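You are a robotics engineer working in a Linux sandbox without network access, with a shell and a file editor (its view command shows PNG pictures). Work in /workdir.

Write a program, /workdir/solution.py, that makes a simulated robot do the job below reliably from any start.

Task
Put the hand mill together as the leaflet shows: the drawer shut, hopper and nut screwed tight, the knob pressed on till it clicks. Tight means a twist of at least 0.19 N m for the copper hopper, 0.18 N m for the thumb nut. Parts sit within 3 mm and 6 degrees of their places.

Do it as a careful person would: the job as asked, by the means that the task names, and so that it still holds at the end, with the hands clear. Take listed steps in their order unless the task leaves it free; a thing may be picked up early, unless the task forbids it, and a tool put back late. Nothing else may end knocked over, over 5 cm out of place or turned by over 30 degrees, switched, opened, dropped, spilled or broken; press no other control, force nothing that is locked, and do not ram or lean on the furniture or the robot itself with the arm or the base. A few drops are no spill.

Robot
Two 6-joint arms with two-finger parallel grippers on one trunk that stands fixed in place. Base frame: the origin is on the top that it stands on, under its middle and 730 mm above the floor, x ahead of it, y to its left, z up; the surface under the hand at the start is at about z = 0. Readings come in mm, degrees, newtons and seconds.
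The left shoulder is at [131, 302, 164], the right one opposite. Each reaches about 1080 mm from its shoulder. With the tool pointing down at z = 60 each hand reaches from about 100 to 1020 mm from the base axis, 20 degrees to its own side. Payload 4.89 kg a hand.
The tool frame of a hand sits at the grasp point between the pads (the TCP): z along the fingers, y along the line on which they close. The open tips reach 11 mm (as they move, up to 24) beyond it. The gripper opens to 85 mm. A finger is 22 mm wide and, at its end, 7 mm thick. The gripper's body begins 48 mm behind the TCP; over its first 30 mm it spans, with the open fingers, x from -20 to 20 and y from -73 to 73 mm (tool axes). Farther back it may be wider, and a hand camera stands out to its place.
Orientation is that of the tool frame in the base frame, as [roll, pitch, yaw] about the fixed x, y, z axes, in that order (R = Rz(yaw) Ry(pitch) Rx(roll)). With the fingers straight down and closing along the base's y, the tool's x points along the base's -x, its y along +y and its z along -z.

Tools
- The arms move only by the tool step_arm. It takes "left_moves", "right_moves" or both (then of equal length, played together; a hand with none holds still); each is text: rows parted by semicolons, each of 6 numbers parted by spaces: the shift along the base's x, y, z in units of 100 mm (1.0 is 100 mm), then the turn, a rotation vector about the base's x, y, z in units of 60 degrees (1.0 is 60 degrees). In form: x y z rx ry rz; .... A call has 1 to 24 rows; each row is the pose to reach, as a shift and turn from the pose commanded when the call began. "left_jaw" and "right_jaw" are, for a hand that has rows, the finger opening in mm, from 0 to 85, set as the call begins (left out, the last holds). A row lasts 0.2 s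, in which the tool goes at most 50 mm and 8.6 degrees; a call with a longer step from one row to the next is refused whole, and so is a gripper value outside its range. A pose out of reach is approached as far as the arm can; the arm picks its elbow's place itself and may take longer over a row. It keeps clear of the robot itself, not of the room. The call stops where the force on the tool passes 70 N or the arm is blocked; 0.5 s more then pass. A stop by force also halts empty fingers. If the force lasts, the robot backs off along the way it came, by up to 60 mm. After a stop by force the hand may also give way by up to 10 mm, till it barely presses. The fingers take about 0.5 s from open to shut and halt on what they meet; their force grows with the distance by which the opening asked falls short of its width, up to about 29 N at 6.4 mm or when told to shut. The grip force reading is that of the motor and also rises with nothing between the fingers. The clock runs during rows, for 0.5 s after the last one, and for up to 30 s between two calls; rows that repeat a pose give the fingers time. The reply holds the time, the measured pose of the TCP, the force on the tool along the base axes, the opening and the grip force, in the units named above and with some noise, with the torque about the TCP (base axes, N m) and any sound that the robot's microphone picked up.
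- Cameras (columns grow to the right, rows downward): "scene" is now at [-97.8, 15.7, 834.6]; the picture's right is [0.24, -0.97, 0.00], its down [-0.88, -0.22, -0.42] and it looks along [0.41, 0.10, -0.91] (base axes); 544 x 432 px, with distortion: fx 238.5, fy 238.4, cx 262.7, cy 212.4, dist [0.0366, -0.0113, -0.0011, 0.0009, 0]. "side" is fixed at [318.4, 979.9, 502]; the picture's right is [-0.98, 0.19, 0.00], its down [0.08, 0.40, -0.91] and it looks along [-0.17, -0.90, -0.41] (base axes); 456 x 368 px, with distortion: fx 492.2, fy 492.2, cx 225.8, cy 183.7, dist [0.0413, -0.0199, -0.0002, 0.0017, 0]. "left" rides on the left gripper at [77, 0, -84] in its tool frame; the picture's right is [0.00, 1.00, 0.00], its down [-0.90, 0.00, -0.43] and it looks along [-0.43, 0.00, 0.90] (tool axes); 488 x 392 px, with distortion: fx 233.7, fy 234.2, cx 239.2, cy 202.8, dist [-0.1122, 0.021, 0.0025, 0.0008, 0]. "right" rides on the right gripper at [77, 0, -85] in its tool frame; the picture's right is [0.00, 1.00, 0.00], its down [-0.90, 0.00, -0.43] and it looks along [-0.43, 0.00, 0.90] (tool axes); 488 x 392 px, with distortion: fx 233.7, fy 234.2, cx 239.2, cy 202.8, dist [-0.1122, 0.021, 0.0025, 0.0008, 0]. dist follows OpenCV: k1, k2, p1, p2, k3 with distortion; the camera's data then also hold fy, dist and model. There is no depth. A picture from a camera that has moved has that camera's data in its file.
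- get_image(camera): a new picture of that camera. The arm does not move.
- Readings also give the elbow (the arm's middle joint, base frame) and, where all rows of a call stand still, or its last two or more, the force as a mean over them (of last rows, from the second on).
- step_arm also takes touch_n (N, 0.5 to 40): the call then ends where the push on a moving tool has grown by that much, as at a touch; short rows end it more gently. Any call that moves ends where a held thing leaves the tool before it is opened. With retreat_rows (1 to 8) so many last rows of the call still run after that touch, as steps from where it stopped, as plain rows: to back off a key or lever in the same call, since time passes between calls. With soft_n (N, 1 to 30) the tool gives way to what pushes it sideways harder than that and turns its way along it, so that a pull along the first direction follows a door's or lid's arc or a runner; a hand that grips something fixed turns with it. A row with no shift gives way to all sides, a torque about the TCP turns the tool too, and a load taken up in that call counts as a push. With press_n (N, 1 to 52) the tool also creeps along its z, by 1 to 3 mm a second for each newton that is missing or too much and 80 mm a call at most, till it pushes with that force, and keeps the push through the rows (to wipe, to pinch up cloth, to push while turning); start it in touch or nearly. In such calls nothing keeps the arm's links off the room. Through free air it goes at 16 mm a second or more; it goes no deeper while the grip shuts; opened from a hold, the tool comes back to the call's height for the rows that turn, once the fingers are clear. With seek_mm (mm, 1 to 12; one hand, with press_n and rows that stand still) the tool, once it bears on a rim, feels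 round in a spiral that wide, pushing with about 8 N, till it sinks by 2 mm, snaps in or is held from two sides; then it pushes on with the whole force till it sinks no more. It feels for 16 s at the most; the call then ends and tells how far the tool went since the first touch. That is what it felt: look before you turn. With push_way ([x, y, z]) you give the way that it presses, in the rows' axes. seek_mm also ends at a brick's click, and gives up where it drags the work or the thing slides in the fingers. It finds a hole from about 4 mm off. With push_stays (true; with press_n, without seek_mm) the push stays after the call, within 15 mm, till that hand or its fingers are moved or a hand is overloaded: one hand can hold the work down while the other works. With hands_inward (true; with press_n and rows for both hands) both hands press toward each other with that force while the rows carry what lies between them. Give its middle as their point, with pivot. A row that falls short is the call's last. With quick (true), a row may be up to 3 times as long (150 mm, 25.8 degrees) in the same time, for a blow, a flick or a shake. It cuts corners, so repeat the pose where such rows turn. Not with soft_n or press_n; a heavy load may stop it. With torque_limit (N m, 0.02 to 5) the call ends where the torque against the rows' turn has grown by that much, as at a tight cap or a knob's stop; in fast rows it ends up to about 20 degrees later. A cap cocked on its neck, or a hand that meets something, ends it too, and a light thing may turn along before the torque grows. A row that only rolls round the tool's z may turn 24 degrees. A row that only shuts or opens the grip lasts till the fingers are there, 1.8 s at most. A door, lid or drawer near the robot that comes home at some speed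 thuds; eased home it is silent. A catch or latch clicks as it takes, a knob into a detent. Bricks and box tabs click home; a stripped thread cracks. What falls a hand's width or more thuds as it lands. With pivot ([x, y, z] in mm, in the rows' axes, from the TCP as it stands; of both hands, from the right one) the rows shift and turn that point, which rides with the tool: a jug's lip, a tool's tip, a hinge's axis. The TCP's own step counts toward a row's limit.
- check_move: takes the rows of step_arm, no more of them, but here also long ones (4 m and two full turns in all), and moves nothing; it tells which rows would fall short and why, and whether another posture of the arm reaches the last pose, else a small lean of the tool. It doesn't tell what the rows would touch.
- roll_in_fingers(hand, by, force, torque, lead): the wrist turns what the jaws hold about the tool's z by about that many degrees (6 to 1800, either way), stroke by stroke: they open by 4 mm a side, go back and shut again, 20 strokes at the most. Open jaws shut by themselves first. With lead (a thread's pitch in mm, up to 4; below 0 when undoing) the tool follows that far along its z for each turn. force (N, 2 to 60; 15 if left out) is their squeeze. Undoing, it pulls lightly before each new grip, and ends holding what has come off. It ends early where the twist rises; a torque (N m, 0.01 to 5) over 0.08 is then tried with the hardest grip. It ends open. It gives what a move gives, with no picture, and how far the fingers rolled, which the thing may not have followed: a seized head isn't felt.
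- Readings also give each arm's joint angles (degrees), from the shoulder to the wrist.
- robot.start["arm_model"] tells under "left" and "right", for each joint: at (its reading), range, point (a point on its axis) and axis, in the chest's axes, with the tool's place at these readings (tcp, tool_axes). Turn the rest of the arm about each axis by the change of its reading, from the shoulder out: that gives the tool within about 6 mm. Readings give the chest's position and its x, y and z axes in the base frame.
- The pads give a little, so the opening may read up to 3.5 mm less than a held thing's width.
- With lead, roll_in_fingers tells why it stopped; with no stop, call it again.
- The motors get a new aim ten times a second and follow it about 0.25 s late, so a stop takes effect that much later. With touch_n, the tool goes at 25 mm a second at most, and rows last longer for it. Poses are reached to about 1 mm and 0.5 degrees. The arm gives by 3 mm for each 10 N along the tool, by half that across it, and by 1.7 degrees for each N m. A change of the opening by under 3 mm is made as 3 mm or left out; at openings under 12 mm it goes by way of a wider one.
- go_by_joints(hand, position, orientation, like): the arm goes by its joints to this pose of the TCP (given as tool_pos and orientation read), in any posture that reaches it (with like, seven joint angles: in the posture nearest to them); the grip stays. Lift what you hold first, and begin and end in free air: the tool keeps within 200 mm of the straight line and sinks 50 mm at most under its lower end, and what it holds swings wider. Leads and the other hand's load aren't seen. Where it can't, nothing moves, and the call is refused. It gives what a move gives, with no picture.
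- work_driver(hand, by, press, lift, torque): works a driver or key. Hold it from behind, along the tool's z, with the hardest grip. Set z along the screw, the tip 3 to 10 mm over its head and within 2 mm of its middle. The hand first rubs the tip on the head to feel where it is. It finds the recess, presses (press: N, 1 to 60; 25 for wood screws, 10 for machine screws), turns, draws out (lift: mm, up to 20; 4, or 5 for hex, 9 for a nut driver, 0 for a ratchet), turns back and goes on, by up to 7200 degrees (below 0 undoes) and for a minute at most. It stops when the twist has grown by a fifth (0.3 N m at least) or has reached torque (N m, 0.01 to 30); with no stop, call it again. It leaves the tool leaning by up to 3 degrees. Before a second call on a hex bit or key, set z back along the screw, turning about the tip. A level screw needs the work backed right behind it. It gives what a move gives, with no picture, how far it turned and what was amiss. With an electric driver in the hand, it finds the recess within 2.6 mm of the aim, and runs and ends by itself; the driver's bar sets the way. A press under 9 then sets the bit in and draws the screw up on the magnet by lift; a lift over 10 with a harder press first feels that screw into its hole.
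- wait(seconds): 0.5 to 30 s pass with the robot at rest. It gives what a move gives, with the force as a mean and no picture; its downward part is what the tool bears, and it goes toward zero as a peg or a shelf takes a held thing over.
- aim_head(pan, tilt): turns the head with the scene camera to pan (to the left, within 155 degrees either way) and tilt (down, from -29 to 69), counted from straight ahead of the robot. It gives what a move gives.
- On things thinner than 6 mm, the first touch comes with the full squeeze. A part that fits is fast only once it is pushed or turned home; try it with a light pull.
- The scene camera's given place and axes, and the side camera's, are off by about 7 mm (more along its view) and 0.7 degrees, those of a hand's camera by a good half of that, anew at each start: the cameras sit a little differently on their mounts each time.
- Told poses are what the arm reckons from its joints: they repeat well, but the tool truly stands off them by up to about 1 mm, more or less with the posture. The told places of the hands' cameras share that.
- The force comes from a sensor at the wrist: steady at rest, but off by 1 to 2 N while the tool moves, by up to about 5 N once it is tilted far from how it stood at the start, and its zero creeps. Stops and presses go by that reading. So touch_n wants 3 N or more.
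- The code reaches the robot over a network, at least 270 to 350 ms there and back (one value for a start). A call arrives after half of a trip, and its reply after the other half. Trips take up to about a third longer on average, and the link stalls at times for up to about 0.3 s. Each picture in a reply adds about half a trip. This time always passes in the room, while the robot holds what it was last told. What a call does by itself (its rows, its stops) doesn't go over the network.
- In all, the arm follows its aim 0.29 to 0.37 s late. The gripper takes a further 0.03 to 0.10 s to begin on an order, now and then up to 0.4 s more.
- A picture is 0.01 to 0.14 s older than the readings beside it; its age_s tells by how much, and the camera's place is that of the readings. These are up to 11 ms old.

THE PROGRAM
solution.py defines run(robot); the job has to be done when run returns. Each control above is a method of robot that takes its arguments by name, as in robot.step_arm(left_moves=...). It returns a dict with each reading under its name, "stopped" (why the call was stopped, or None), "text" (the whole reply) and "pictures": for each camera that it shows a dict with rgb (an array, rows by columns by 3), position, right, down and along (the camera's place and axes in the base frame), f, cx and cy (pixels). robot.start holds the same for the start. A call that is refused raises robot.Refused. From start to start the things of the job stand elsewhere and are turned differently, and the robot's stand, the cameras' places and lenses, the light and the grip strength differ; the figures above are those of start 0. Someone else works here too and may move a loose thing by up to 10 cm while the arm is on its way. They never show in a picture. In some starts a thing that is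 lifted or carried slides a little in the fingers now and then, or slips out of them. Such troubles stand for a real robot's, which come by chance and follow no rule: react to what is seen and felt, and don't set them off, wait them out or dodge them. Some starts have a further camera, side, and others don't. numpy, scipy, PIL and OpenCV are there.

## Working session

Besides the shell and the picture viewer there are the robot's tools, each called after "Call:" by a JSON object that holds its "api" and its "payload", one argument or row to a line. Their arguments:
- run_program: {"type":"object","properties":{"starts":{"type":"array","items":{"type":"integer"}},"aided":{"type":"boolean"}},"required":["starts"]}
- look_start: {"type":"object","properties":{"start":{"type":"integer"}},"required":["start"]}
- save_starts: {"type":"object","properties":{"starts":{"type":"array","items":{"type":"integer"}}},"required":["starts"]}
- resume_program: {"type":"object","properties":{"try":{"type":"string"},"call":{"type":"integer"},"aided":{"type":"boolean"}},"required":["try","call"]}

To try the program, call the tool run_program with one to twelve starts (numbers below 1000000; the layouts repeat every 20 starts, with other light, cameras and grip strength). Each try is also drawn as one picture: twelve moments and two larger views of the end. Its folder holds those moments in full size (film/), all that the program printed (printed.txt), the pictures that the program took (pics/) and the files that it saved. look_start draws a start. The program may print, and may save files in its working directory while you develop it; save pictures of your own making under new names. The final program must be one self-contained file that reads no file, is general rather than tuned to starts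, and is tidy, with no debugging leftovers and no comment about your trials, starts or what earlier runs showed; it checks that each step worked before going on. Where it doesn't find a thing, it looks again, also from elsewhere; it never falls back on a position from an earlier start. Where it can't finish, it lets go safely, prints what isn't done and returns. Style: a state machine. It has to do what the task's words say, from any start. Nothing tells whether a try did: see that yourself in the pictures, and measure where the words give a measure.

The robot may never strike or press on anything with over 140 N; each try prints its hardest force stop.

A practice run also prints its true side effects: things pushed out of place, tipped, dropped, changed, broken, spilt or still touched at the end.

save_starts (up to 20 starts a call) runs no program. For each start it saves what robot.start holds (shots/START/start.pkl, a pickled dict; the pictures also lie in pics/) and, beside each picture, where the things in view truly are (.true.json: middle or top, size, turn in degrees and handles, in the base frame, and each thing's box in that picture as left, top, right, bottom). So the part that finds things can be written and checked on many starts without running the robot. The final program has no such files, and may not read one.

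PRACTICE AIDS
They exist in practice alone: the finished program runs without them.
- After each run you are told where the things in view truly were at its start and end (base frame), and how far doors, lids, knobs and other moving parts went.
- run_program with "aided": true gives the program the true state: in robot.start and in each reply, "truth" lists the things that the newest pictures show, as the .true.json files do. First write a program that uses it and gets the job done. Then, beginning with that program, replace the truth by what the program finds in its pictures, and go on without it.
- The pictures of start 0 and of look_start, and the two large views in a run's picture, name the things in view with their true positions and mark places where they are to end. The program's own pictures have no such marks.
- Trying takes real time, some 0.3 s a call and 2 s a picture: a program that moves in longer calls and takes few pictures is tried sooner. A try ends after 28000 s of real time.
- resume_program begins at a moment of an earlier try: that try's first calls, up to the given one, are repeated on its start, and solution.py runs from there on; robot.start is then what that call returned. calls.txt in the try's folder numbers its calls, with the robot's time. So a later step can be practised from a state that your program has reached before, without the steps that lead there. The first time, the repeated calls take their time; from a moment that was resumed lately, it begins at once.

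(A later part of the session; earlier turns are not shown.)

Call:
{"api": "run_program", "payload": {
  "starts": [57,54,53,60,61,62,66,67,68,75,72,85],
  "aided": true
}}

```text
start 57: the program ran to its end; ended at 1272 s after 497 calls; force stops 0; side effects: none; picture: runs/050_start57/film.png
truly, at the start (base frame, mm): hand mill stand middle [389.0, -30.0, 50.0], turned -7.0 degrees; spice drawer middle [303.0, 139.0, 30.0], turned -92.0 degrees; cone spindle middle [220.0, -69.0, 67.0], turned 8.0 degrees; grinding ring middle [242.0, 20.0, 24.0], turned 27.0 degrees; hopper lid middle [415.0, -165.0, 21.0], turned -92.0 degrees; setting collar middle [324.0, -295.0, 17.0], turned 100.0 degrees; mill crank middle [334.0, -185.0, 23.0], turned -92.0 degrees; mill brush middle [275.0, -278.0, 51.0], turned -92.0 degrees; copper hopper middle [404.0, 112.0, 42.0], turned -4.0 degrees; thumb nut middle [462.0, -248.0, 21.0], turned 95.0 degrees; crank knob middle [263.0, -234.0, 28.0], turned 9.0 degrees; hand mill leaflet middle [607.0, -224.0, 133.0], turned -89.0 degrees; lunch jar leaflet middle [627.0, 220.0, 133.0], turned -90.0 degrees; blue board middle [346.0, -13.0, 6.0], turned -92.0 degrees
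truly, at the end (base frame, mm): hand mill stand middle [388.0, -30.0, 50.0], turned -7.0 degrees; spice drawer middle [388.0, -33.0, 42.0], turned -7.0 degrees; cone spindle middle [389.0, -15.0, 129.0], turned -101.0 degrees; grinding ring middle [390.0, -15.0, 92.0], turned 22.0 degrees; hopper lid middle [390.0, -15.0, 143.0], turned -79.0 degrees; setting collar middle [389.0, -15.0, 158.0], turned 34.0 degrees; mill crank middle [427.0, -20.0, 174.0], turned -6.0 degrees; mill brush middle [452.0, -54.0, 63.0], turned -111.0 degrees; copper hopper middle [390.0, -15.0, 110.0], turned -7.0 degrees; thumb nut middle [389.0, -15.0, 181.0], turned 18.0 degrees; crank knob middle [467.0, -24.0, 189.0], turned 34.0 degrees; hand mill leaflet middle [607.0, -224.0, 133.0], turned -89.0 degrees; lunch jar leaflet middle [627.0, 220.0, 133.0], turned -90.0 degrees
END #497 t 1272 cpu 77

start 54: the program ran to its end; ended at 1469 s after 602 calls; force stops 0; side effects: none; picture: runs/050_start54/film.png
truly, at the start (base frame, mm): hand mill stand middle [250.0, -50.0, 50.0], turned -90.0 degrees; spice drawer middle [200.0, 123.0, 30.0], turned 126.0 degrees; cone spindle middle [44.0, -67.0, 10.0], turned 88.0 degrees; grinding ring middle [326.0, 186.0, 24.0], turned -45.0 degrees; hopper lid middle [262.0, -264.0, 21.0], turned -4.0 degrees; setting collar middle [268.0, -365.0, 14.0], turned -167.0 degrees; mill crank middle [397.0, -197.0, 11.0], turned -88.0 degrees; mill brush middle [190.0, -318.0, 51.0], turned -90.0 degrees; copper hopper middle [316.0, 103.0, 42.0], turned -180.0 degrees; thumb nut middle [111.0, -180.0, 15.0], turned 29.0 degrees; crank knob middle [379.0, -310.0, 28.0], turned 37.0 degrees; hand mill leaflet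 middle [522.0, -296.0, 133.0], turned -92.0 degrees; lunch jar leaflet middle [527.0, 170.0, 133.0], turned -90.0 degrees
truly, at the end (base frame, mm): hand mill stand middle [250.0, -50.0, 50.0], turned -90.0 degrees; spice drawer middle [247.0, -49.0, 42.0], turned -90.0 degrees; cone spindle middle [265.0, -49.0, 129.0], turned 176.0 degrees; grinding ring middle [265.0, -50.0, 92.0], turned -103.0 degrees; hopper lid middle [264.0, -49.0, 143.0], turned 36.0 degrees; setting collar middle [264.0, -49.0, 158.0], turned -64.0 degrees; mill crank middle [265.0, -87.0, 174.0], turned -89.0 degrees; mill brush middle [234.0, -116.0, 63.0], turned 108.0 degrees; copper hopper middle [265.0, -50.0, 110.0], turned 169.0 degrees; thumb nut middle [265.0, -49.0, 181.0], turned -133.0 degrees; crank knob middle [266.0, -127.0, 189.0], turned 126.0 degrees; hand mill leaflet middle [522.0, -296.0, 133.0], turned -92.0 degrees; lunch jar leaflet middle [527.0, 170.0, 133.0], turned -90.0 degrees
Hitch: the left hand met something: stopped in row 11 (left hand): the force on the tool changed by as much as was asked; the comm
END #602 t 1469 cpu 104

start 53: the program ran to its end; ended at 2255 s after 790 calls; force stops 0; side effects: none; picture: runs/050_start53/film.png
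truly, at the start (base frame, mm): hand mill stand middle [300.0, -50.0, 50.0], turned -90.0 degrees; spice drawer middle [252.0, 100.0, 30.0], turned -90.0 degrees; cone spindle middle [418.0, 337.0, 10.0], turned 11.0 degrees; grinding ring middle [323.0, 230.0, 24.0], turned 140.0 degrees; hopper lid middle [376.0, -225.0, 21.0], turned -65.0 degrees; setting collar middle [299.0, -309.0, 17.0], turned 59.0 degrees; mill crank middle [416.0, -106.0, 23.0], turned -96.0 degrees; mill brush middle [240.0, -318.0, 51.0], turned -90.0 degrees; copper hopper middle [400.0, 113.0, 42.0], turned -5.0 degrees; thumb nut middle [156.0, -372.0, 9.0], turned -140.0 degrees; crank knob middle [422.0, -352.0, 28.0], turned -154.0 degrees; hand mill leaflet middle [581.0, -312.0, 133.0], turned -91.0 degrees; lunch jar leaflet middle [577.0, 170.0, 133.0], turned -90.0 degrees; blue board middle [300.0, -50.0, 6.0], turned -90.0 degrees
truly, at the end (base frame, mm): hand mill stand middle [300.0, -50.0, 50.0], turned -90.0 degrees; spice drawer middle [297.0, -50.0, 42.0], turned -90.0 degrees; cone spindle middle [315.0, -51.0, 129.0], turned 175.0 degrees; grinding ring middle [315.0, -50.0, 92.0], turned 103.0 degrees; hopper lid middle [315.0, -51.0, 143.0], turned -21.0 degrees; setting collar middle [315.0, -51.0, 158.0], turned -54.0 degrees; mill crank middle [315.0, -89.0, 174.0], turned -90.0 degrees; mill brush middle [241.0, 151.0, 51.0], turned -44.0 degrees; copper hopper middle [315.0, -50.0, 110.0], turned -20.0 degrees; thumb nut middle [315.0, -51.0, 181.0], turned -24.0 degrees; crank knob middle [532.0, -59.0, 14.0], turned -82.0 degrees; hand mill leaflet middle [581.0, -312.0, 133.0], turned -91.0 degrees; lunch jar leaflet middle [577.0, 170.0, 133.0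], turned -90.0 degrees
Hitch: the knob slipped out of the fingers
Hitch: no hand can take the knob
Hitch: no hand can take the knob
Hitch: no hand can take the knob
Hitch: no hand can take the knob
Hitch: no hand can take the knob
Hitch: no hand can take the knob
Hitch: no hand can take the knob
Hitch: no hand can take the knob
Hitch: no hand can take the knob
Hitch: no hand can take the knob
Hitch: no hand can take the knob
Hitch: no hand can take the knob
Hitch: no hand can take the knob
Hitch: no hand can take the knob
Hitch: no hand can take the knob
Not done: put the knob in
Not done: press the knob on till it clicks
Not done: put the brush in
Not done: look the mill over
END #790 t 2254 cpu 294

start 60: the program ran to its end; ended at 1647 s after 690 calls; force stops 0; side effects: none; picture: runs/050_start60/film.png
truly, at the start (base frame, mm): hand mill stand middle [297.0, 102.0, 50.0], turned -91.0 degrees; spice drawer middle [250.0, 253.0, 30.0], turned -91.0 degrees; cone spindle middle [197.0, 369.0, 67.0], turned -167.0 degrees; grinding ring middle [258.0, 422.0, 21.0], turned 0.0 degrees; hopper lid middle [309.0, -52.0, 21.0], turned 80.0 degrees; setting collar middle [426.0, -210.0, 13.0], turned -171.0 degrees; mill crank middle [447.0, 159.0, 11.0], turned -90.0 degrees; mill brush middle [234.0, -165.0, 51.0], turned -91.0 degrees; copper hopper middle [400.0, 292.0, 42.0], turned 33.0 degrees; thumb nut middle [278.0, -161.0, 21.0], turned 9.0 degrees; crank knob middle [139.0, -170.0, 14.0], turned -102.0 degrees; hand mill leaflet middle [577.0, -120.0, 133.0], turned -90.0 degrees; lunch jar leaflet middle [577.0, 320.0, 133.0], turned -90.0 degrees; blue board middle [297.0, 102.0, 6.0], turned -91.0 degrees
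truly, at the end (base frame, mm): hand mill stand middle [296.0, 103.0, 50.0], turned -91.0 degrees; spice drawer middle [293.0, 102.0, 42.0], turned -91.0 degrees; cone spindle middle [311.0, 104.0, 129.0], turned -5.0 degrees; grinding ring middle [312.0, 103.0, 92.0], turned -88.0 degrees; hopper lid middle [311.0, 103.0, 143.0], turned 87.0 degrees; setting collar middle [311.0, 104.0, 158.0], turned 69.0 degrees; mill crank middle [312.0, 66.0, 174.0], turned -89.0 degrees; mill brush middle [281.0, 38.0, 63.0], turned 155.0 degrees; copper hopper middle [311.0, 103.0, 110.0], turned 13.0 degrees; thumb nut middle [311.0, 104.0, 181.0], turned -169.0 degrees; crank knob middle [312.0, 26.0, 189.0], turned 17.0 degrees; lunch jar leaflet middle [577.0, 320.0, 133.0], turned -90.0 degrees; hand mill leaflet middle [577.0, -120.0, 133.0], turned -90.0 degrees
Hitch: the spindle slipped out of the fingers
Hitch: the ring slipped out of the fingers
Hitch: the crank slipped out of the fingers
Hitch: the knob does not go in
END #690 t 1647 cpu 122

start 61: the program ran to its end; ended at 1334 s after 558 calls; force stops 0; side effects: none; picture: runs/050_start61/film.png
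truly, at the start (base frame, mm): hand mill stand middle [350.0, -50.0, 50.0], turned -90.0 degrees; spice drawer middle [302.0, 100.0, 30.0], turned -90.0 degrees; cone spindle middle [357.0, 346.0, 10.0], turned 172.0 degrees; grinding ring middle [424.0, 240.0, 24.0], turned 11.0 degrees; hopper lid middle [477.0, -227.0, 21.0], turned 20.0 degrees; setting collar middle [341.0, -365.0, 14.0], turned -48.0 degrees; mill crank middle [350.0, -192.0, 23.0], turned -54.0 degrees; mill brush middle [290.0, -318.0, 51.0], turned -90.0 degrees; copper hopper middle [430.0, 100.0, 42.0], turned -90.0 degrees; thumb nut middle [448.0, -348.0, 21.0], turned -36.0 degrees; crank knob middle [199.0, -282.0, 13.0], turned 127.0 degrees; hand mill leaflet middle [627.0, -270.0, 133.0], turned -90.0 degrees; lunch jar leaflet middle [627.0, 170.0, 133.0], turned -90.0 degrees; blue board middle [350.0, -50.0, 6.0], turned -90.0 degrees
truly, at the end (base frame, mm): hand mill stand middle [350.0, -50.0, 50.0], turned -90.0 degrees; spice drawer middle [347.0, -51.0, 42.0], turned -90.0 degrees; cone spindle middle [365.0, -49.0, 129.0], turned 85.0 degrees; grinding ring middle [365.0, -50.0, 92.0], turned -18.0 degrees; hopper lid middle [365.0, -49.0, 143.0], turned 54.0 degrees; setting collar middle [365.0, -49.0, 158.0], turned 22.0 degrees; mill crank middle [365.0, -87.0, 174.0], turned -90.0 degrees; mill brush middle [335.0, -115.0, 63.0], turned 179.0 degrees; copper hopper middle [365.0, -50.0, 110.0], turned -92.0 degrees; thumb nut middle [365.0, -49.0, 181.0], turned 176.0 degrees; crank knob middle [365.0, -127.0, 188.0], turned -129.0 degrees; hand mill leaflet middle [627.0, -270.0, 133.0], turned -90.0 degrees; lunch jar leaflet middle [627.0, 170.0, 133.0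], turned -90.0 degrees
Hitch: the left hand met something: stopped in row 4 (left hand): the force on the tool changed by as much as was asked; the comma
Hitch: the collar slipped out of the fingers
END #558 t 1334 cpu 88

start 62: the program ran to its end; ended at 1423 s after 578 calls; force stops 0; side effects: none; picture: runs/050_start62/film.png
truly, at the start (base frame, mm): hand mill stand middle [350.0, -50.0, 50.0], turned -90.0 degrees; spice drawer middle [297.0, 126.0, 30.0], turned 125.0 degrees; cone spindle middle [396.0, 338.0, 10.0], turned 1.0 degrees; grinding ring middle [443.0, 185.0, 24.0], turned -115.0 degrees; hopper lid middle [488.0, -209.0, 18.0], turned -83.0 degrees; setting collar middle [226.0, -74.0, 17.0], turned -146.0 degrees; mill crank middle [306.0, -215.0, 23.0], turned -96.0 degrees; mill brush middle [290.0, -318.0, 51.0], turned -90.0 degrees; copper hopper middle [426.0, 86.0, 42.0], turned 19.0 degrees; thumb nut middle [390.0, -335.0, 21.0], turned -112.0 degrees; crank knob middle [498.0, -338.0, 13.0], turned -87.0 degrees; lunch jar leaflet middle [627.0, 170.0, 133.0], turned -90.0 degrees; hand mill leaflet middle [627.0, -270.0, 133.0], turned -90.0 degrees; blue board middle [350.0, -50.0, 6.0], turned -90.0 degrees
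truly, at the end (base frame, mm): hand mill stand middle [355.0, -51.0, 50.0], turned -89.0 degrees; spice drawer middle [352.0, -51.0, 42.0], turned -89.0 degrees; cone spindle middle [370.0, -50.0, 129.0], turned -94.0 degrees; grinding ring middle [371.0, -50.0, 92.0], turned -130.0 degrees; hopper lid middle [370.0, -51.0, 143.0], turned -49.0 degrees; setting collar middle [370.0, -50.0, 158.0], turned -132.0 degrees; mill crank middle [371.0, -88.0, 174.0], turned -89.0 degrees; mill brush middle [341.0, -117.0, 63.0], turned 177.0 degrees; copper hopper middle [370.0, -51.0, 110.0], turned 3.0 degrees; thumb nut middle [370.0, -50.0, 181.0], turned 111.0 degrees; crank knob middle [371.0, -128.0, 189.0], turned -35.0 degrees; hand mill leaflet middle [627.0, -270.0, 133.0], turned -90.0 degrees; lunch jar leaflet middle [627.0, 170.0, 133.0], turned -90.0 degrees
Hitch: the collar slipped out of the fingers
Hitch: the knob slipped out of the fingers
END #578 t 1423 cpu 93

start 66: the program ran to its end; ended at 1529 s after 572 calls; force stops 0; side effects: none; picture: runs/050_start66/film.png
truly, at the start (base frame, mm): hand mill stand middle [350.0, 50.0, 50.0], turned -90.0 degrees; spice drawer middle [302.0, 200.0, 30.0], turned -90.0 degrees; cone spindle middle [435.0, 353.0, 67.0], turned 124.0 degrees; grinding ring middle [297.0, 303.0, 24.0], turned -161.0 degrees; hopper lid middle [458.0, -123.0, 21.0], turned -114.0 degrees; setting collar middle [366.0, -252.0, 17.0], turned -35.0 degrees; mill crank middle [345.0, -123.0, 23.0], turned -90.0 degrees; mill brush middle [290.0, -218.0, 51.0], turned -90.0 degrees; copper hopper middle [423.0, 266.0, 42.0], turned -130.0 degrees; thumb nut middle [518.0, -222.0, 9.0], turned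 -129.0 degrees; crank knob middle [206.0, -58.0, 16.0], turned 91.0 degrees; hand mill leaflet middle [627.0, -170.0, 133.0], turned -90.0 degrees; lunch jar leaflet middle [627.0, 270.0, 133.0], turned -90.0 degrees; blue board middle [350.0, 50.0, 6.0], turned -90.0 degrees
truly, at the end (base frame, mm): hand mill stand middle [350.0, 51.0, 50.0], turned -90.0 degrees; spice drawer middle [347.0, 51.0, 42.0], turned -90.0 degrees; cone spindle middle [364.0, 51.0, 129.0], turned 145.0 degrees; grinding ring middle [365.0, 51.0, 92.0], turned -175.0 degrees; hopper lid middle [364.0, 51.0, 143.0], turned -90.0 degrees; setting collar middle [364.0, 50.0, 159.0], turned 63.0 degrees; mill crank middle [386.0, 82.0, 171.0], turned 55.0 degrees; mill brush middle [290.0, -218.0, 51.0], turned -90.0 degrees; copper hopper middle [365.0, 51.0, 110.0], turned -146.0 degrees; thumb nut middle [517.0, 410.0, 13.0], turned -154.0 degrees; crank knob middle [206.0, -58.0, 16.0], turned 91.0 degrees; lunch jar leaflet middle [628.0, 270.0, 133.0], turned -90.0 degrees; hand mill leaflet middle [627.0, -170.0, 133.0], turned -90.0 degrees
Hitch: the nut is not in the mill
Hitch: no hand can take the nut
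Hitch: no hand can take the nut
Hitch: no hand can take the nut
Hitch: no hand can take the nut
Hitch: no hand can take the nut
Hitch: no hand can take the nut
Hitch: no hand can take the nut
Hitch: no hand can take the nut
Hitch: no hand can take the nut
Hitch: no hand can take the nut
Hitch: no hand can take the nut
Not done: put the nut in
Not done: screw the nut tight on the held crank
Not done: turn the crank to its place
Not done: put the knob in
Not done: press the knob on till it clicks
Not done: put the brush in
Not done: look the mill over
END #572 t 1529 cpu 291

start 67: the program ran to its end; ended at 1230 s after 507 calls; force stops 0; side effects: none; picture: runs/050_start67/film.png
truly, at the start (base frame, mm): hand mill stand middle [250.0, 53.0, 50.0], turned -91.0 degrees; spice drawer middle [219.0, 221.0, 30.0], turned 86.0 degrees; cone spindle middle [170.0, 350.0, 67.0], turned 54.0 degrees; grinding ring middle [271.0, 309.0, 24.0], turned -8.0 degrees; hopper lid middle [315.0, -104.0, 21.0], turned -167.0 degrees; setting collar middle [111.0, -128.0, 14.0], turned 62.0 degrees; mill crank middle [241.0, -120.0, 23.0], turned -91.0 degrees; mill brush middle [185.0, -213.0, 51.0], turned -91.0 degrees; copper hopper middle [337.0, 234.0, 42.0], turned -97.0 degrees; thumb nut middle [115.0, -242.0, 21.0], turned 139.0 degrees; crank knob middle [131.0, 62.0, 28.0], turned 24.0 degrees; lunch jar leaflet middle [527.0, 270.0, 133.0], turned -90.0 degrees; hand mill leaflet middle [514.0, -189.0, 133.0], turned -86.0 degrees; blue board middle [250.0, 53.0, 6.0], turned -91.0 degrees
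truly, at the end (base frame, mm): hand mill stand middle [250.0, 54.0, 50.0], turned -91.0 degrees; spice drawer middle [247.0, 53.0, 42.0], turned -91.0 degrees; cone spindle middle [265.0, 54.0, 129.0], turned 174.0 degrees; grinding ring middle [264.0, 54.0, 92.0], turned -21.0 degrees; hopper lid middle [265.0, 54.0, 143.0], turned -142.0 degrees; setting collar middle [265.0, 54.0, 158.0], turned -121.0 degrees; mill crank middle [264.0, 16.0, 174.0], turned -91.0 degrees; mill brush middle [233.0, -12.0, 63.0], turned 143.0 degrees; copper hopper middle [265.0, 53.0, 110.0], turned -124.0 degrees; thumb nut middle [265.0, 54.0, 181.0], turned -110.0 degrees; crank knob middle [263.0, -24.0, 189.0], turned 118.0 degrees; lunch jar leaflet middle [527.0, 270.0, 133.0], turned -90.0 degrees; hand mill leaflet middle [514.0, -189.0, 133.0], turned -86.0 degrees
END #507 t 1230 cpu 85

start 68: the program ran to its end; ended at 1278 s after 527 calls; force stops 0; side effects: none; picture: runs/050_start68/film.png
truly, at the start (base frame, mm): hand mill stand middle [281.0, 8.0, 50.0], turned -15.0 degrees; spice drawer middle [253.0, 161.0, 30.0], turned -92.0 degrees; cone spindle middle [282.0, 245.0, 67.0], turned -83.0 degrees; grinding ring middle [264.0, 310.0, 24.0], turned 62.0 degrees; hopper lid middle [278.0, -145.0, 21.0], turned 14.0 degrees; setting collar middle [157.0, -151.0, 15.0], turned 122.0 degrees; mill crank middle [418.0, 2.0, 23.0], turned -100.0 degrees; mill brush middle [228.0, -257.0, 51.0], turned -92.0 degrees; copper hopper middle [360.0, 172.0, 42.0], turned -72.0 degrees; thumb nut middle [212.0, -123.0, 21.0], turned -92.0 degrees; crank knob middle [188.0, -248.0, 28.0], turned -81.0 degrees; hand mill leaflet middle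 [556.0, -276.0, 133.0], turned -88.0 degrees; lunch jar leaflet middle [577.0, 220.0, 133.0], turned -90.0 degrees; blue board middle [296.0, 10.0, 6.0], turned -92.0 degrees
truly, at the end (base frame, mm): hand mill stand middle [281.0, 9.0, 50.0], turned -15.0 degrees; spice drawer middle [280.0, 6.0, 42.0], turned -15.0 degrees; cone spindle middle [284.0, 23.0, 129.0], turned 160.0 degrees; grinding ring middle [285.0, 23.0, 92.0], turned 48.0 degrees; hopper lid middle [284.0, 23.0, 143.0], turned 26.0 degrees; setting collar middle [284.0, 23.0, 158.0], turned -80.0 degrees; mill crank middle [321.0, 14.0, 174.0], turned -14.0 degrees; mill brush middle [340.0, -23.0, 63.0], turned -132.0 degrees; copper hopper middle [284.0, 23.0, 110.0], turned -87.0 degrees; thumb nut middle [284.0, 23.0, 181.0], turned 179.0 degrees; crank knob middle [359.0, 4.0, 188.0], turned 83.0 degrees; hand mill leaflet middle [556.0, -276.0, 133.0], turned -88.0 degrees; lunch jar leaflet middle [577.0, 220.0, 133.0], turned -90.0 degrees
Hitch: the hopper slipped out of the fingers
END #527 t 1278 cpu 71

start 75: the program ran to its end; ended at 1307 s after 507 calls; force stops 0; side effects: none; picture: runs/050_start75/film.png
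truly, at the start (base frame, mm): hand mill stand middle [228.0, 54.0, 50.0], turned 104.0 degrees; spice drawer middle [202.0, 200.0, 30.0], turned -90.0 degrees; cone spindle middle [438.0, 329.0, 49.0], turned -67.0 degrees; grinding ring middle [297.0, 337.0, 24.0], turned -13.0 degrees; hopper lid middle [372.0, -97.0, 21.0], turned -7.0 degrees; setting collar middle [286.0, -267.0, 13.0], turned 37.0 degrees; mill crank middle [248.0, -157.0, 23.0], turned -90.0 degrees; mill brush middle [190.0, -218.0, 51.0], turned -90.0 degrees; copper hopper middle [376.0, 248.0, 42.0], turned 61.0 degrees; thumb nut middle [107.0, -92.0, 9.0], turned -80.0 degrees; crank knob middle [354.0, -251.0, 28.0], turned -42.0 degrees; hand mill leaflet middle [527.0, -189.0, 133.0], turned -92.0 degrees; lunch jar leaflet middle [527.0, 270.0, 133.0], turned -90.0 degrees
truly, at the end (base frame, mm): hand mill stand middle [224.0, 54.0, 50.0], turned 105.0 degrees; spice drawer middle [227.0, 54.0, 42.0], turned 105.0 degrees; cone spindle middle [210.0, 49.0, 129.0], turned 9.0 degrees; grinding ring middle [210.0, 50.0, 92.0], turned -56.0 degrees; hopper lid middle [209.0, 50.0, 143.0], turned 20.0 degrees; setting collar middle [210.0, 49.0, 158.0], turned 87.0 degrees; mill crank middle [200.0, 86.0, 174.0], turned 104.0 degrees; mill brush middle [222.0, 121.0, 63.0], turned -27.0 degrees; copper hopper middle [209.0, 50.0, 110.0], turned 34.0 degrees; thumb nut middle [210.0, 49.0, 181.0], turned -8.0 degrees; crank knob middle [191.0, 125.0, 189.0], turned 65.0 degrees; lunch jar leaflet middle [527.0, 270.0, 133.0], turned -90.0 degrees; hand mill leaflet middle [527.0, -189.0, 133.0], turned -92.0 degrees
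Hitch: the knob is not to be seen in the mill
END #507 t 1306 cpu 93

start 72: the program ran to its end; ended at 627 s after 277 calls; force stops 0; side effects: none; picture: runs/050_start72/film.png
truly, at the start (base frame, mm): hand mill stand middle [295.0, -25.0, 50.0], turned -90.0 degrees; spice drawer middle [247.0, 125.0, 30.0], turned -90.0 degrees; cone spindle middle [403.0, 253.0, 67.0], turned -126.0 degrees; grinding ring middle [254.0, 232.0, 24.0], turned -109.0 degrees; hopper lid middle [370.0, -174.0, 21.0], turned -90.0 degrees; setting collar middle [200.0, -150.0, 17.0], turned 116.0 degrees; mill crank middle [290.0, -198.0, 23.0], turned -90.0 degrees; mill brush middle [236.0, -293.0, 51.0], turned -90.0 degrees; copper hopper middle [417.0, 120.0, 42.0], turned 69.0 degrees; thumb nut middle [172.0, -89.0, 21.0], turned -55.0 degrees; crank knob middle [411.0, -263.0, 28.0], turned 35.0 degrees; lunch jar leaflet middle [577.0, 220.0, 133.0], turned -90.0 degrees; hand mill leaflet middle [565.0, -234.0, 133.0], turned -92.0 degrees; blue board middle [295.0, -25.0, 6.0], turned -90.0 degrees
truly, at the end (base frame, mm): hand mill stand middle [295.0, -25.0, 50.0], turned -90.0 degrees; spice drawer middle [292.0, -25.0, 42.0], turned -90.0 degrees; cone spindle middle [310.0, -24.0, 129.0], turned -161.0 degrees; grinding ring middle [310.0, -25.0, 92.0], turned -126.0 degrees; hopper lid middle [310.0, -24.0, 143.0], turned -59.0 degrees; setting collar middle [310.0, -24.0, 159.0], turned 129.0 degrees; mill crank middle [329.0, 9.0, 175.0], turned 62.0 degrees; mill brush middle [236.0, -293.0, 51.0], turned -90.0 degrees; copper hopper middle [310.0, -24.0, 110.0], turned 57.0 degrees; thumb nut middle [172.0, -89.0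, 21.0], turned -55.0 degrees; crank knob middle [411.0, -263.0, 28.0], turned 35.0 degrees; hand mill leaflet middle [565.0, -234.0, 133.0], turned -92.0 degrees; lunch jar leaflet middle [577.0, 220.0, 133.0], turned -90.0 degrees
Hitch: there is no way to set the crank down
Hitch: there is no way to set the crank down
Hitch: there is no way to set the crank down
Hitch: there is no way to set the crank down
Hitch: there is no way to set the crank down
Hitch: there is no way to set the crank down
Hitch: there is no way to set the crank down
Hitch: there is no way to set the crank down
Hitch: there is no way to set the crank down
Hitch: there is no way to set the crank down
Hitch: there is no way to set the crank down
Hitch: there is no way to set the crank down
Hitch: there is no way to set the crank down
Hitch: there is no way to set the crank down
Hitch: there is no way to set the crank down
Hitch: there is no way to set the crank down
Hitch: there is no way to set the crank down
Hitch: there is no way to set the crank down
Hitch: there is no way to set the crank down
Hitch: there is no way to set the crank down
Hitch: there is no way to set the crank down
Not done: put the crank in
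Not done: put the nut in
Not done: screw the nut tight on the held crank
Not done: turn the crank to its place
Not done: put the knob in
Not done: press the knob on till it clicks
Not done: put the brush in
Not done: look the mill over
END #277 t 627 cpu 45

start 85: the program ran to its end; ended at 1512 s after 613 calls; force stops 0; side effects: none; picture: runs/050_start85/film.png
truly, at the start (base frame, mm): hand mill stand middle [250.0, -50.0, 50.0], turned -90.0 degrees; spice drawer middle [202.0, 100.0, 30.0], turned -90.0 degrees; cone spindle middle [224.0, 346.0, 10.0], turned 178.0 degrees; grinding ring middle [229.0, 187.0, 24.0], turned -79.0 degrees; hopper lid middle [322.0, -264.0, 21.0], turned -26.0 degrees; setting collar middle [121.0, -137.0, 17.0], turned -115.0 degrees; mill crank middle [221.0, -231.0, 23.0], turned 104.0 degrees; mill brush middle [190.0, -318.0, 51.0], turned -90.0 degrees; copper hopper middle [342.0, 101.0, 42.0], turned -113.0 degrees; thumb nut middle [79.0, 152.0, 9.0], turned -103.0 degrees; crank knob middle [251.0, -324.0, 28.0], turned -19.0 degrees; hand mill leaflet middle [506.0, -335.0, 133.0], turned -87.0 degrees; lunch jar leaflet middle [527.0, 170.0, 133.0], turned -90.0 degrees
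truly, at the end (base frame, mm): hand mill stand middle [250.0, -50.0, 50.0], turned -90.0 degrees; spice drawer middle [247.0, -49.0, 42.0], turned -90.0 degrees; cone spindle middle [265.0, -49.0, 129.0], turned 176.0 degrees; grinding ring middle [265.0, -50.0, 92.0], turned -98.0 degrees; hopper lid middle [265.0, -50.0, 143.0], turned 43.0 degrees; setting collar middle [265.0, -49.0, 158.0], turned 117.0 degrees; mill crank middle [265.0, -87.0, 174.0], turned -89.0 degrees; mill brush middle [235.0, -116.0, 63.0], turned 116.0 degrees; copper hopper middle [265.0, -50.0, 110.0], turned -119.0 degrees; thumb nut middle [265.0, -49.0, 181.0], turned -120.0 degrees; crank knob middle [266.0, -127.0, 189.0], turned 53.0 degrees; hand mill leaflet middle [506.0, -335.0, 133.0], turned -87.0 degrees; lunch jar leaflet middle [527.0, 170.0, 133.0], turned -90.0 degrees
Hitch: the right hand met something: stopped in row 12 (right hand): the force on the tool changed by as much as was asked; the co
Hitch: the nut slipped out of the fingers
Hitch: the nut is not to be seen in the mill
END #613 t 1511 cpu 121
```

```bash
cd /workdir; cat dev/lg.sh; grep -n "TAKE crank" runs/050_start72/log.txt | head -2; awk '/TAKE crank/{f=1} f' runs/050_start72/log.txt | head -50 | cut -c1-190
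```

```text
#!/bin/bash
# lg.sh RUN START FROM TO : log lines between two call numbers
f=$(ls /workdir/runs/$(printf %03d $1)_start$2/log.txt)
awk -v a=$3 -v b=$4 '{ if (match($0,/#[0-9]+/)) n=substr($0,RSTART+1,RLENGTH-1)+0; if (n>=a && n<=b) print }' $f | grep -v "jaw': 0.0.*: None" | sed 's/stopped in row \([0-9]*\) ([a-z]* hand): the force on the tool changed by as[a-z ]*/touch r\1/; s/np.float64//g' | cut -c1-${5:-170}
139:[TAKE crank] #255 t 570 cpu 40
[TAKE crank] #255 t 570 cpu 40
    plan ('crank', 'right', 'lean', 0, 'open', 44, '')
    #257 refit crank True err [0.3, 0.5, -0.5] tilt 0/0 yaw 0.1 sc 0.73
      #263 step_arm right {'right_jaw': 0.0} at [290.0, -158.5, 37.6] F [-0.8, 0.5, 0.0]: None | gap 22.1 grip 33.5
    #264 take True gap 22.1
[SET crank] #264 t 586 cpu 41
    #269 load crank moved [8.6, 10.5] err [0.9, 0.3, -7.2] tilt 10/0 yaw -0.1 sc 0.48 0.57 0.49
    #269 mill right True [310.5, -23.8] -90.0 err [0.5, 1.2, -0.2] tilt 0/0 yaw -0.0 sc 0.68
Hitch: there is no way to set the crank down
[RECOVER crank] #270 t 601 cpu 42
Hitch: there is no way to set the crank down
[RECOVER crank] #270 t 601 cpu 43
Hitch: there is no way to set the crank down
[RECOVER crank] #270 t 601 cpu 43
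Hitch: there is no way to set the crank down
[RECOVER crank] #270 t 601 cpu 43
Hitch: there is no way to set the crank down
[RECOVER crank] #270 t 601 cpu 43
Hitch: there is no way to set the crank down
[RECOVER crank] #270 t 601 cpu 43
Hitch: there is no way to set the crank down
[RECOVER crank] #270 t 601 cpu 43
Hitch: there is no way to set the crank down
[RECOVER crank] #270 t 601 cpu 43
Hitch: there is no way to set the crank down
[RECOVER crank] #270 t 601 cpu 43
Hitch: there is no way to set the crank down
[RECOVER crank] #270 t 601 cpu 44
Hitch: there is no way to set the crank down
[RECOVER crank] #270 t 601 cpu 44
Hitch: there is no way to set the crank down
[RECOVER crank] #270 t 601 cpu 44
Hitch: there is no way to set the crank down
[RECOVER crank] #270 t 601 cpu 44
Hitch: there is no way to set the crank down
[RECOVER crank] #270 t 601 cpu 44
Hitch: there is no way to set the crank down
[RECOVER crank] #270 t 601 cpu 44
Hitch: there is no way to set the crank down
[RECOVER crank] #270 t 601 cpu 44
Hitch: there is no way to set the crank down
[RECOVER crank] #270 t 601 cpu 44
Hitch: there is no way to set the crank down
[RECOVER crank] #270 t 601 cpu 45
Hitch: there is no way to set the crank down
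[RECOVER crank] #270 t 601 cpu 45
Hitch: there is no way to set the crank down
[RECOVER crank] #270 t 601 cpu 45
Hitch: there is no way to set the crank down
[LEAVE crank] #270 t 601 cpu 45
```

```bash
cd /workdir; awk '/TAKE nut/{f=1} f' runs/050_start66/log.txt | head -90 | cut -c1-190
```

```text
[TAKE nut] #301 t 652 cpu 51
    plan ('nut', 'right', 'lean', 54, 'open', 48, 'aside')
    #304 refit nut True err [1.1, 1.7, 4.6] tilt 38/178 sc 0.59
      #310 step_arm right {'right_jaw': 0.0} at [501.2, -226.3, 26.9] F [-1.7, 0.3, 3.9]: None | gap 25.6 grip 39.6
    #311 take True gap 25.6
[SET nut] #311 t 679 cpu 56
    #318 load nut moved [9.2, 8.8] err [-0.2, 0.2, -6.1] tilt 81/127 sc 0.64 0.66 0.68
    #324 load nut moved [0.0, 0.0] err [0.2, 1.1, -5.6] tilt 90/118 sc 0.69 0.77 0.68
    bring spin None lean -9 gap 25.6
      #326 step_arm right {'touch_n': 4} at [422.1, -208.9, 48.1] F [0.1, -0.2, 1.1]: stopped in row 10 (right hand): the force on the tool changed by as mu | 
    #326 feel short -5.5
    #326 note nut [431.2, -208.9, 19.4]
[TAKE nut] #328 t 707 cpu 57
    plan ('nut', 'right', 'lean', 0, 'open', 48, 'aside')
    #334 note nut [443.3, -210.2, 20.1] err [0.3, 0.8, -0.9] tilt 180/180 sc 0.40 0.42 0.32
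[TAKE nut] #334 t 722 cpu 59
    plan ('nut', 'right', 'lean', 60, 'open', 48, 'aside')
    #336 refit nut True err [0.2, 0.9, -0.9] tilt 180/180 sc 0.58
      #340 step_arm right {'right_jaw': 0.0} at [449.8, -195.7, 34.9] F [0.4, 3.6, -1.9]: None | gap 25.2 grip 40.2
    #341 take True gap 25.2
[SET nut] #341 t 738 cpu 60
    #347 load nut moved [0.2, 0.2] err [-0.9, 0.7, 0.5] tilt 90/90 sc 0.19 0.22 0.22
    bring spin None lean -30 gap 25.2
      #349 step_arm right {'touch_n': 4} at [417.6, -201.0, 41.2] F [-0.4, -0.3, 0.6]: stopped in row 7 (right hand): the force on the tool changed by as muc | 
    #349 feel short 0.5
    #349 note nut [430.4, -208.4, 25.3]
[TAKE nut] #351 t 757 cpu 60
    plan ('nut', 'right', 'lean', -30, 'open', 48, '')
[FIND nut] #357 t 770 cpu 62
    search {'nut': 0.26}
    #364 note nut [430.8, -208.0, 24.9] err [-0.2, 1.0, -0.1] tilt 90/88 sc 0.19 0.24 0.20
    #371 note nut [430.1, -207.8, 24.9] err [-0.9, 1.2, -0.1] tilt 90/88 sc 0.21 0.44 0.43
[TAKE nut] #371 t 812 cpu 64
    plan ('nut', 'right', 'lean', -30, 'open', 48, '')
    #373 refit nut True err [-0.7, 1.2, -0.1] tilt 90/88 sc 0.41
      #379 step_arm right {'right_jaw': 0.0} at [437.2, -213.1, 42.2] F [0.8, 1.8, 0.1]: None | gap 25.6 grip 39.7
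    #380 take True gap 25.6
[SET nut] #380 t 828 cpu 65
    #387 load nut moved [5.9, 30.7] err [-1.5, -1.1, -4.8] tilt 31/2 sc 0.61 0.41 0.42
    #387 mill right True [365.6, 52.6] -90.1 err [0.6, 1.6, -0.3] tilt 0/0 yaw -0.1 sc 0.29
    #394 load nut moved [0.1, 0.1] err [0.4, 0.4, -5.9] tilt 0/29 sc 0.33 0.37 0.39
    #394 mill right True [364.8, 51.3] -90.2 err [-0.2, 0.4, -0.3] tilt 0/0 yaw -0.2 sc 0.71
    bring spin 135.0 lean 29 gap 25.6
      #405 step_arm right {'touch_n': 4} at [372.8, 58.4, 210.3] F [0.5, 2.3, -0.5]: stopped in row 7 (right hand): the force on the tool changed by as muc | 
    #405 feel short 1.8
    #405 note nut [365.1, 50.7, 188.4] seated off 7.8
      #406 step_arm right {'right_jaw': 40.0} at [372.8, 58.4, 210.3] F [0.4, 2.2, -1.0]: None | heard: thud
[CHECK nut] #407 t 868 cpu 66
    #408 mill right True [365.0, 51.7] -90.2 err [-0.0, 0.8, -0.3] tilt 0/0 yaw -0.2 sc 0.74
    #408 NOT in mill nut sc 0.11 0.06 0.09
    #415 mill right True [364.3, 51.1] -90.1 err [-0.7, 0.2, -0.3] tilt 0/0 yaw -0.1 sc 0.67
    #415 NOT in mill nut sc 0.02 0.01 0.01
    #422 mill right True [364.2, 51.2] -90.1 err [-0.8, 0.3, -0.3] tilt 0/0 yaw -0.1 sc 0.71
    #422 NOT in mill nut sc 0.01 0.01 0.01
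Hitch: the nut is not in the mill
[RECOVER nut] #422 t 905 cpu 67
[FIND nut] #422 t 905 cpu 67
    #423 mill right True [363.9, 51.6] -90.1 err [-1.1, 0.6, -0.3] tilt 0/0 yaw -0.1 sc 0.75
    #423 NOT in mill nut sc 0.03
    #430 mill right True [364.4, 51.2] -90.1 err [-0.6, 0.2, -0.3] tilt 0/0 yaw -0.1 sc 0.69
    #430 NOT in mill nut sc 0.01
    #437 mill right True [364.5, 51.1] -90.1 err [-0.5, 0.1, -0.3] tilt 0/0 yaw -0.1 sc 0.71
    #437 NOT in mill nut sc 0.01
    search {'nut': 0.25}
    #444 note nut [517.2, 416.3, 12.9] err [0.2, 6.3, -0.1] tilt 90/90 sc 0.21 0.24 0.24
    #451 note nut [516.5, 411.2, 13.3] err [-0.5, 1.2, 0.3] tilt 90/90 sc 0.34 0.52 0.51
[TAKE nut] #451 t 983 cpu 71
    plan None
    #458 note nut [516.4, 411.1, 13.3] err [-0.6, 1.1, 0.3] tilt 90/90 sc 0.31 0.53 0.52
Hitch: no hand can take the nut
[RECOVER nut] #458 t 1030 cpu 97
[TAKE nut] #458 t 1030 cpu 97
    plan None
    #465 note nut [517.0, 410.9, 13.5] err [-0.0, 0.9, 0.5] tilt 90/90 sc 0.36 0.57 0.54
Hitch: no hand can take the nut
[RECOVER nut] #465 t 1078 cpu 127
[TAKE nut] #465 t 1078 cpu 127
    plan None
    #472 note nut [516.6, 411.0, 13.5] err [-0.4, 1.0, 0.5] tilt 90/90 sc 0.32 0.53 0.52
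Hitch: no hand can take the nut
[RECOVER nut] #472 t 1122 cpu 150
[FIND nut] #472 t 1122 cpu 150
    search {'brush': 0.48, 'knob': 0.47, 'nut': 0.21}
    #486 note brush [272.8, -277.4, 34.8] err [-17.2, -59.4, -16.2] tilt 51/0 sc 0.18 0.18 0.18
    #486 note knob [207.9, -57.5, 15.6] err [1.9, 0.5, -0.4] tilt 0/0 sc 
    #486 note nut [515.6, 413.5, 12.9] err [-1.4, 3.5, -0.1] tilt 90/90 sc 
    #493 note nut [516.6, 411.3, 14.1] err [-0.4, 1.3, 1.1] tilt 90/90 sc 0.32 0.52 0.47
[TAKE nut] #493 t 1181 cpu 158
    plan None
    #500 note nut [516.7, 411.3, 13.1] err [-0.3, 1.3, 0.1] tilt 89/90 sc 0.36 0.53 0.37
```

```bash
cd /workdir; awk '/TAKE knob/{f=1} f' runs/050_start53/log.txt | head -70 | cut -c1-190
```

```text
[TAKE knob] #406 t 1052 cpu 72
    plan ('knob', 'right', 'lean', 0, 'open', 50, '')
    #408 refit knob True err [0.1, -0.6, -0.4] tilt 0/0 sc 0.78
      #414 step_arm right {'right_jaw': 0.0} at [422.3, -352.3, 45.6] F [-0.4, -0.7, -1.0]: None | gap 27.6 grip 25.1
    #415 take True gap 27.6
[SET knob] #415 t 1071 cpu 73
      #416 step_arm right {} at [392.8, -219.7, 187.9] F [-0.3, -1.2, -1.0]: stopped in row 10 (right hand): the held thing left the tool; the comm | heard: thud / stopped in row 10 (right h
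Hitch: the knob slipped out of the fingers
[RECOVER knob] #417 t 1076 cpu 73
    #418 mill right True [315.1, -49.9] -90.1 err [0.1, 0.1, -0.2] tilt 0/0 yaw -0.1 sc 0.72
    #418 note crank [314.2, -88.0, 174.4] seated off 1.2 err [-0.8, 1.0, 0.4] tilt 1/0 yaw -1.5 sc 0.23 0.32 0.32
[FIND knob] #418 t 1076 cpu 74
    #419 mill right True [315.1, -50.0] -90.1 err [0.1, 0.0, -0.2] tilt 0/0 yaw -0.1 sc 0.72
    #419 NOT in mill knob sc 0.04
    #426 mill right True [315.4, -50.8] -89.9 err [0.4, -0.9, -0.2] tilt 0/0 yaw 0.1 sc 0.66
    #426 NOT in mill knob sc 0.01
    #433 mill right True [315.3, -51.0] -90.1 err [0.3, -1.0, -0.2] tilt 0/0 yaw -0.1 sc 0.67
    #433 NOT in mill knob sc 0.01
    search {'knob': 0.22}
    #440 note knob [534.7, -67.1, 13.2] err [2.7, -8.1, -0.8] tilt 81/81 sc 0.07 0.03 0.05
    #449 note knob [532.9, -59.4, 13.3] err [0.9, -0.4, -0.7] tilt 81/81 sc 0.24 0.26 0.25
[TAKE knob] #449 t 1162 cpu 81
    plan None
    #457 note knob [533.0, -59.7, 13.2] err [1.0, -0.7, -0.8] tilt 81/81 sc 0.31 0.52 0.51
Hitch: no hand can take the knob
[RECOVER knob] #457 t 1189 cpu 88
    #458 mill right True [314.7, -50.7] -90.2 err [-0.3, -0.6, -0.2] tilt 0/0 yaw -0.2 sc 0.70
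    #458 NOT in mill crank sc 0.00 0.00 0.00
    #465 mill right True [315.3, -50.9] -90.1 err [0.3, -0.9, -0.2] tilt 0/0 yaw -0.1 sc 0.69
    #465 note crank [315.3, -89.1, 174.3] seated off 1.2 err [0.3, -0.1, 0.3] tilt 1/0 yaw -0.0 sc 0.54 0.55 0.55
[TAKE knob] #465 t 1212 cpu 91
    plan None
    #474 note knob [532.7, -59.5, 13.3] err [0.7, -0.5, -0.7] tilt 81/81 sc 0.32 0.49 0.47
Hitch: no hand can take the knob
[RECOVER knob] #474 t 1247 cpu 100
    #475 mill right True [313.9, -50.4] -90.4 err [-1.1, -0.3, -0.2] tilt 0/0 yaw -0.4 sc 0.73
    #475 NOT in mill crank sc 0.00 0.00 0.00
    #482 mill right True [315.7, -50.9] -90.1 err [0.7, -0.9, -0.2] tilt 0/0 yaw -0.1 sc 0.68
    #482 note crank [315.6, -89.1, 174.1] seated off 1.2 err [0.6, -0.1, 0.1] tilt 2/0 yaw -0.1 sc 0.53 0.54 0.54
[TAKE knob] #482 t 1270 cpu 104
    plan None
    #489 note knob [533.1, -59.7, 13.3] err [1.1, -0.7, -0.7] tilt 81/81 sc 0.22 0.50 0.46
Hitch: no hand can take the knob
[RECOVER knob] #489 t 1294 cpu 110
    #490 mill right True [315.9, -51.6] -89.9 err [0.9, -1.7, -0.2] tilt 0/0 yaw 0.1 sc 0.55
    #490 NOT in mill crank sc 0.00 0.00 0.00
    #497 mill right True [315.6, -51.1] -90.1 err [0.6, -1.0, -0.2] tilt 0/0 yaw -0.1 sc 0.70
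    #497 note crank [315.4, -89.2, 174.3] seated off 1.2 err [0.4, -0.2, 0.3] tilt 1/0 yaw -0.1 sc 0.54 0.53 0.53
[FIND knob] #497 t 1314 cpu 113
    search {'brush': 0.22, 'knob': 0.38}
    #504 note brush [133.0, -4.6, 36.7] err [-108.0, -155.6, -14.3] tilt 31/0 sc 0.09 0.09 0.08
    #512 note knob [533.5, -60.0, 13.2] err [1.5, -1.0, -0.8] tilt 81/81 sc 0.05 0.04 0.01
    #521 note knob [533.0, -59.9, 13.3] err [1.0, -0.9, -0.7] tilt 81/81 sc 0.28 0.56 0.52
    search {'brush': 0.76}
    #528 note brush [241.3, 151.4, 49.4] err [0.3, 0.4, -1.6] tilt 0/0 sc 0.11 0.23 0.76
[TAKE knob] #528 t 1416 cpu 131
    plan None
    #536 note knob [533.0, -59.5, 13.2] err [1.0, -0.5, -0.8] tilt 81/81 sc 0.22 0.47 0.45
Hitch: no hand can take the knob
[RECOVER knob] #536 t 1442 cpu 137
    #537 mill right True [315.9, -51.6] -88.8 err [0.9, -1.9, -0.2] tilt 0/0 yaw 1.2 sc 0.56
    #537 NOT in mill crank sc 0.00 0.00 0.00
    #544 mill right True [315.4, -51.0] -90.1 err [0.4, -1.0, -0.2] tilt 0/0 yaw -0.1 sc 0.70
    #544 note crank [315.2, -89.2, 174.3] seated off 1.2 err [0.2, -0.2, 0.3] tilt 1/0 yaw -0.2 sc 0.52 0.52 0.52
[TAKE knob] #544 t 1462 cpu 141
    plan None
    #552 note knob [533.0, -59.5, 13.3] err [1.0, -0.5, -0.7] tilt 81/81 sc 0.21 0.51 0.47
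Hitch: no hand can take the knob
[RECOVER knob] #552 t 1493 cpu 150
    #553 mill right True [315.5, -50.6] -89.9 err [0.5, -0.6, -0.2] tilt 0/0 yaw 0.1 sc 0.57
```

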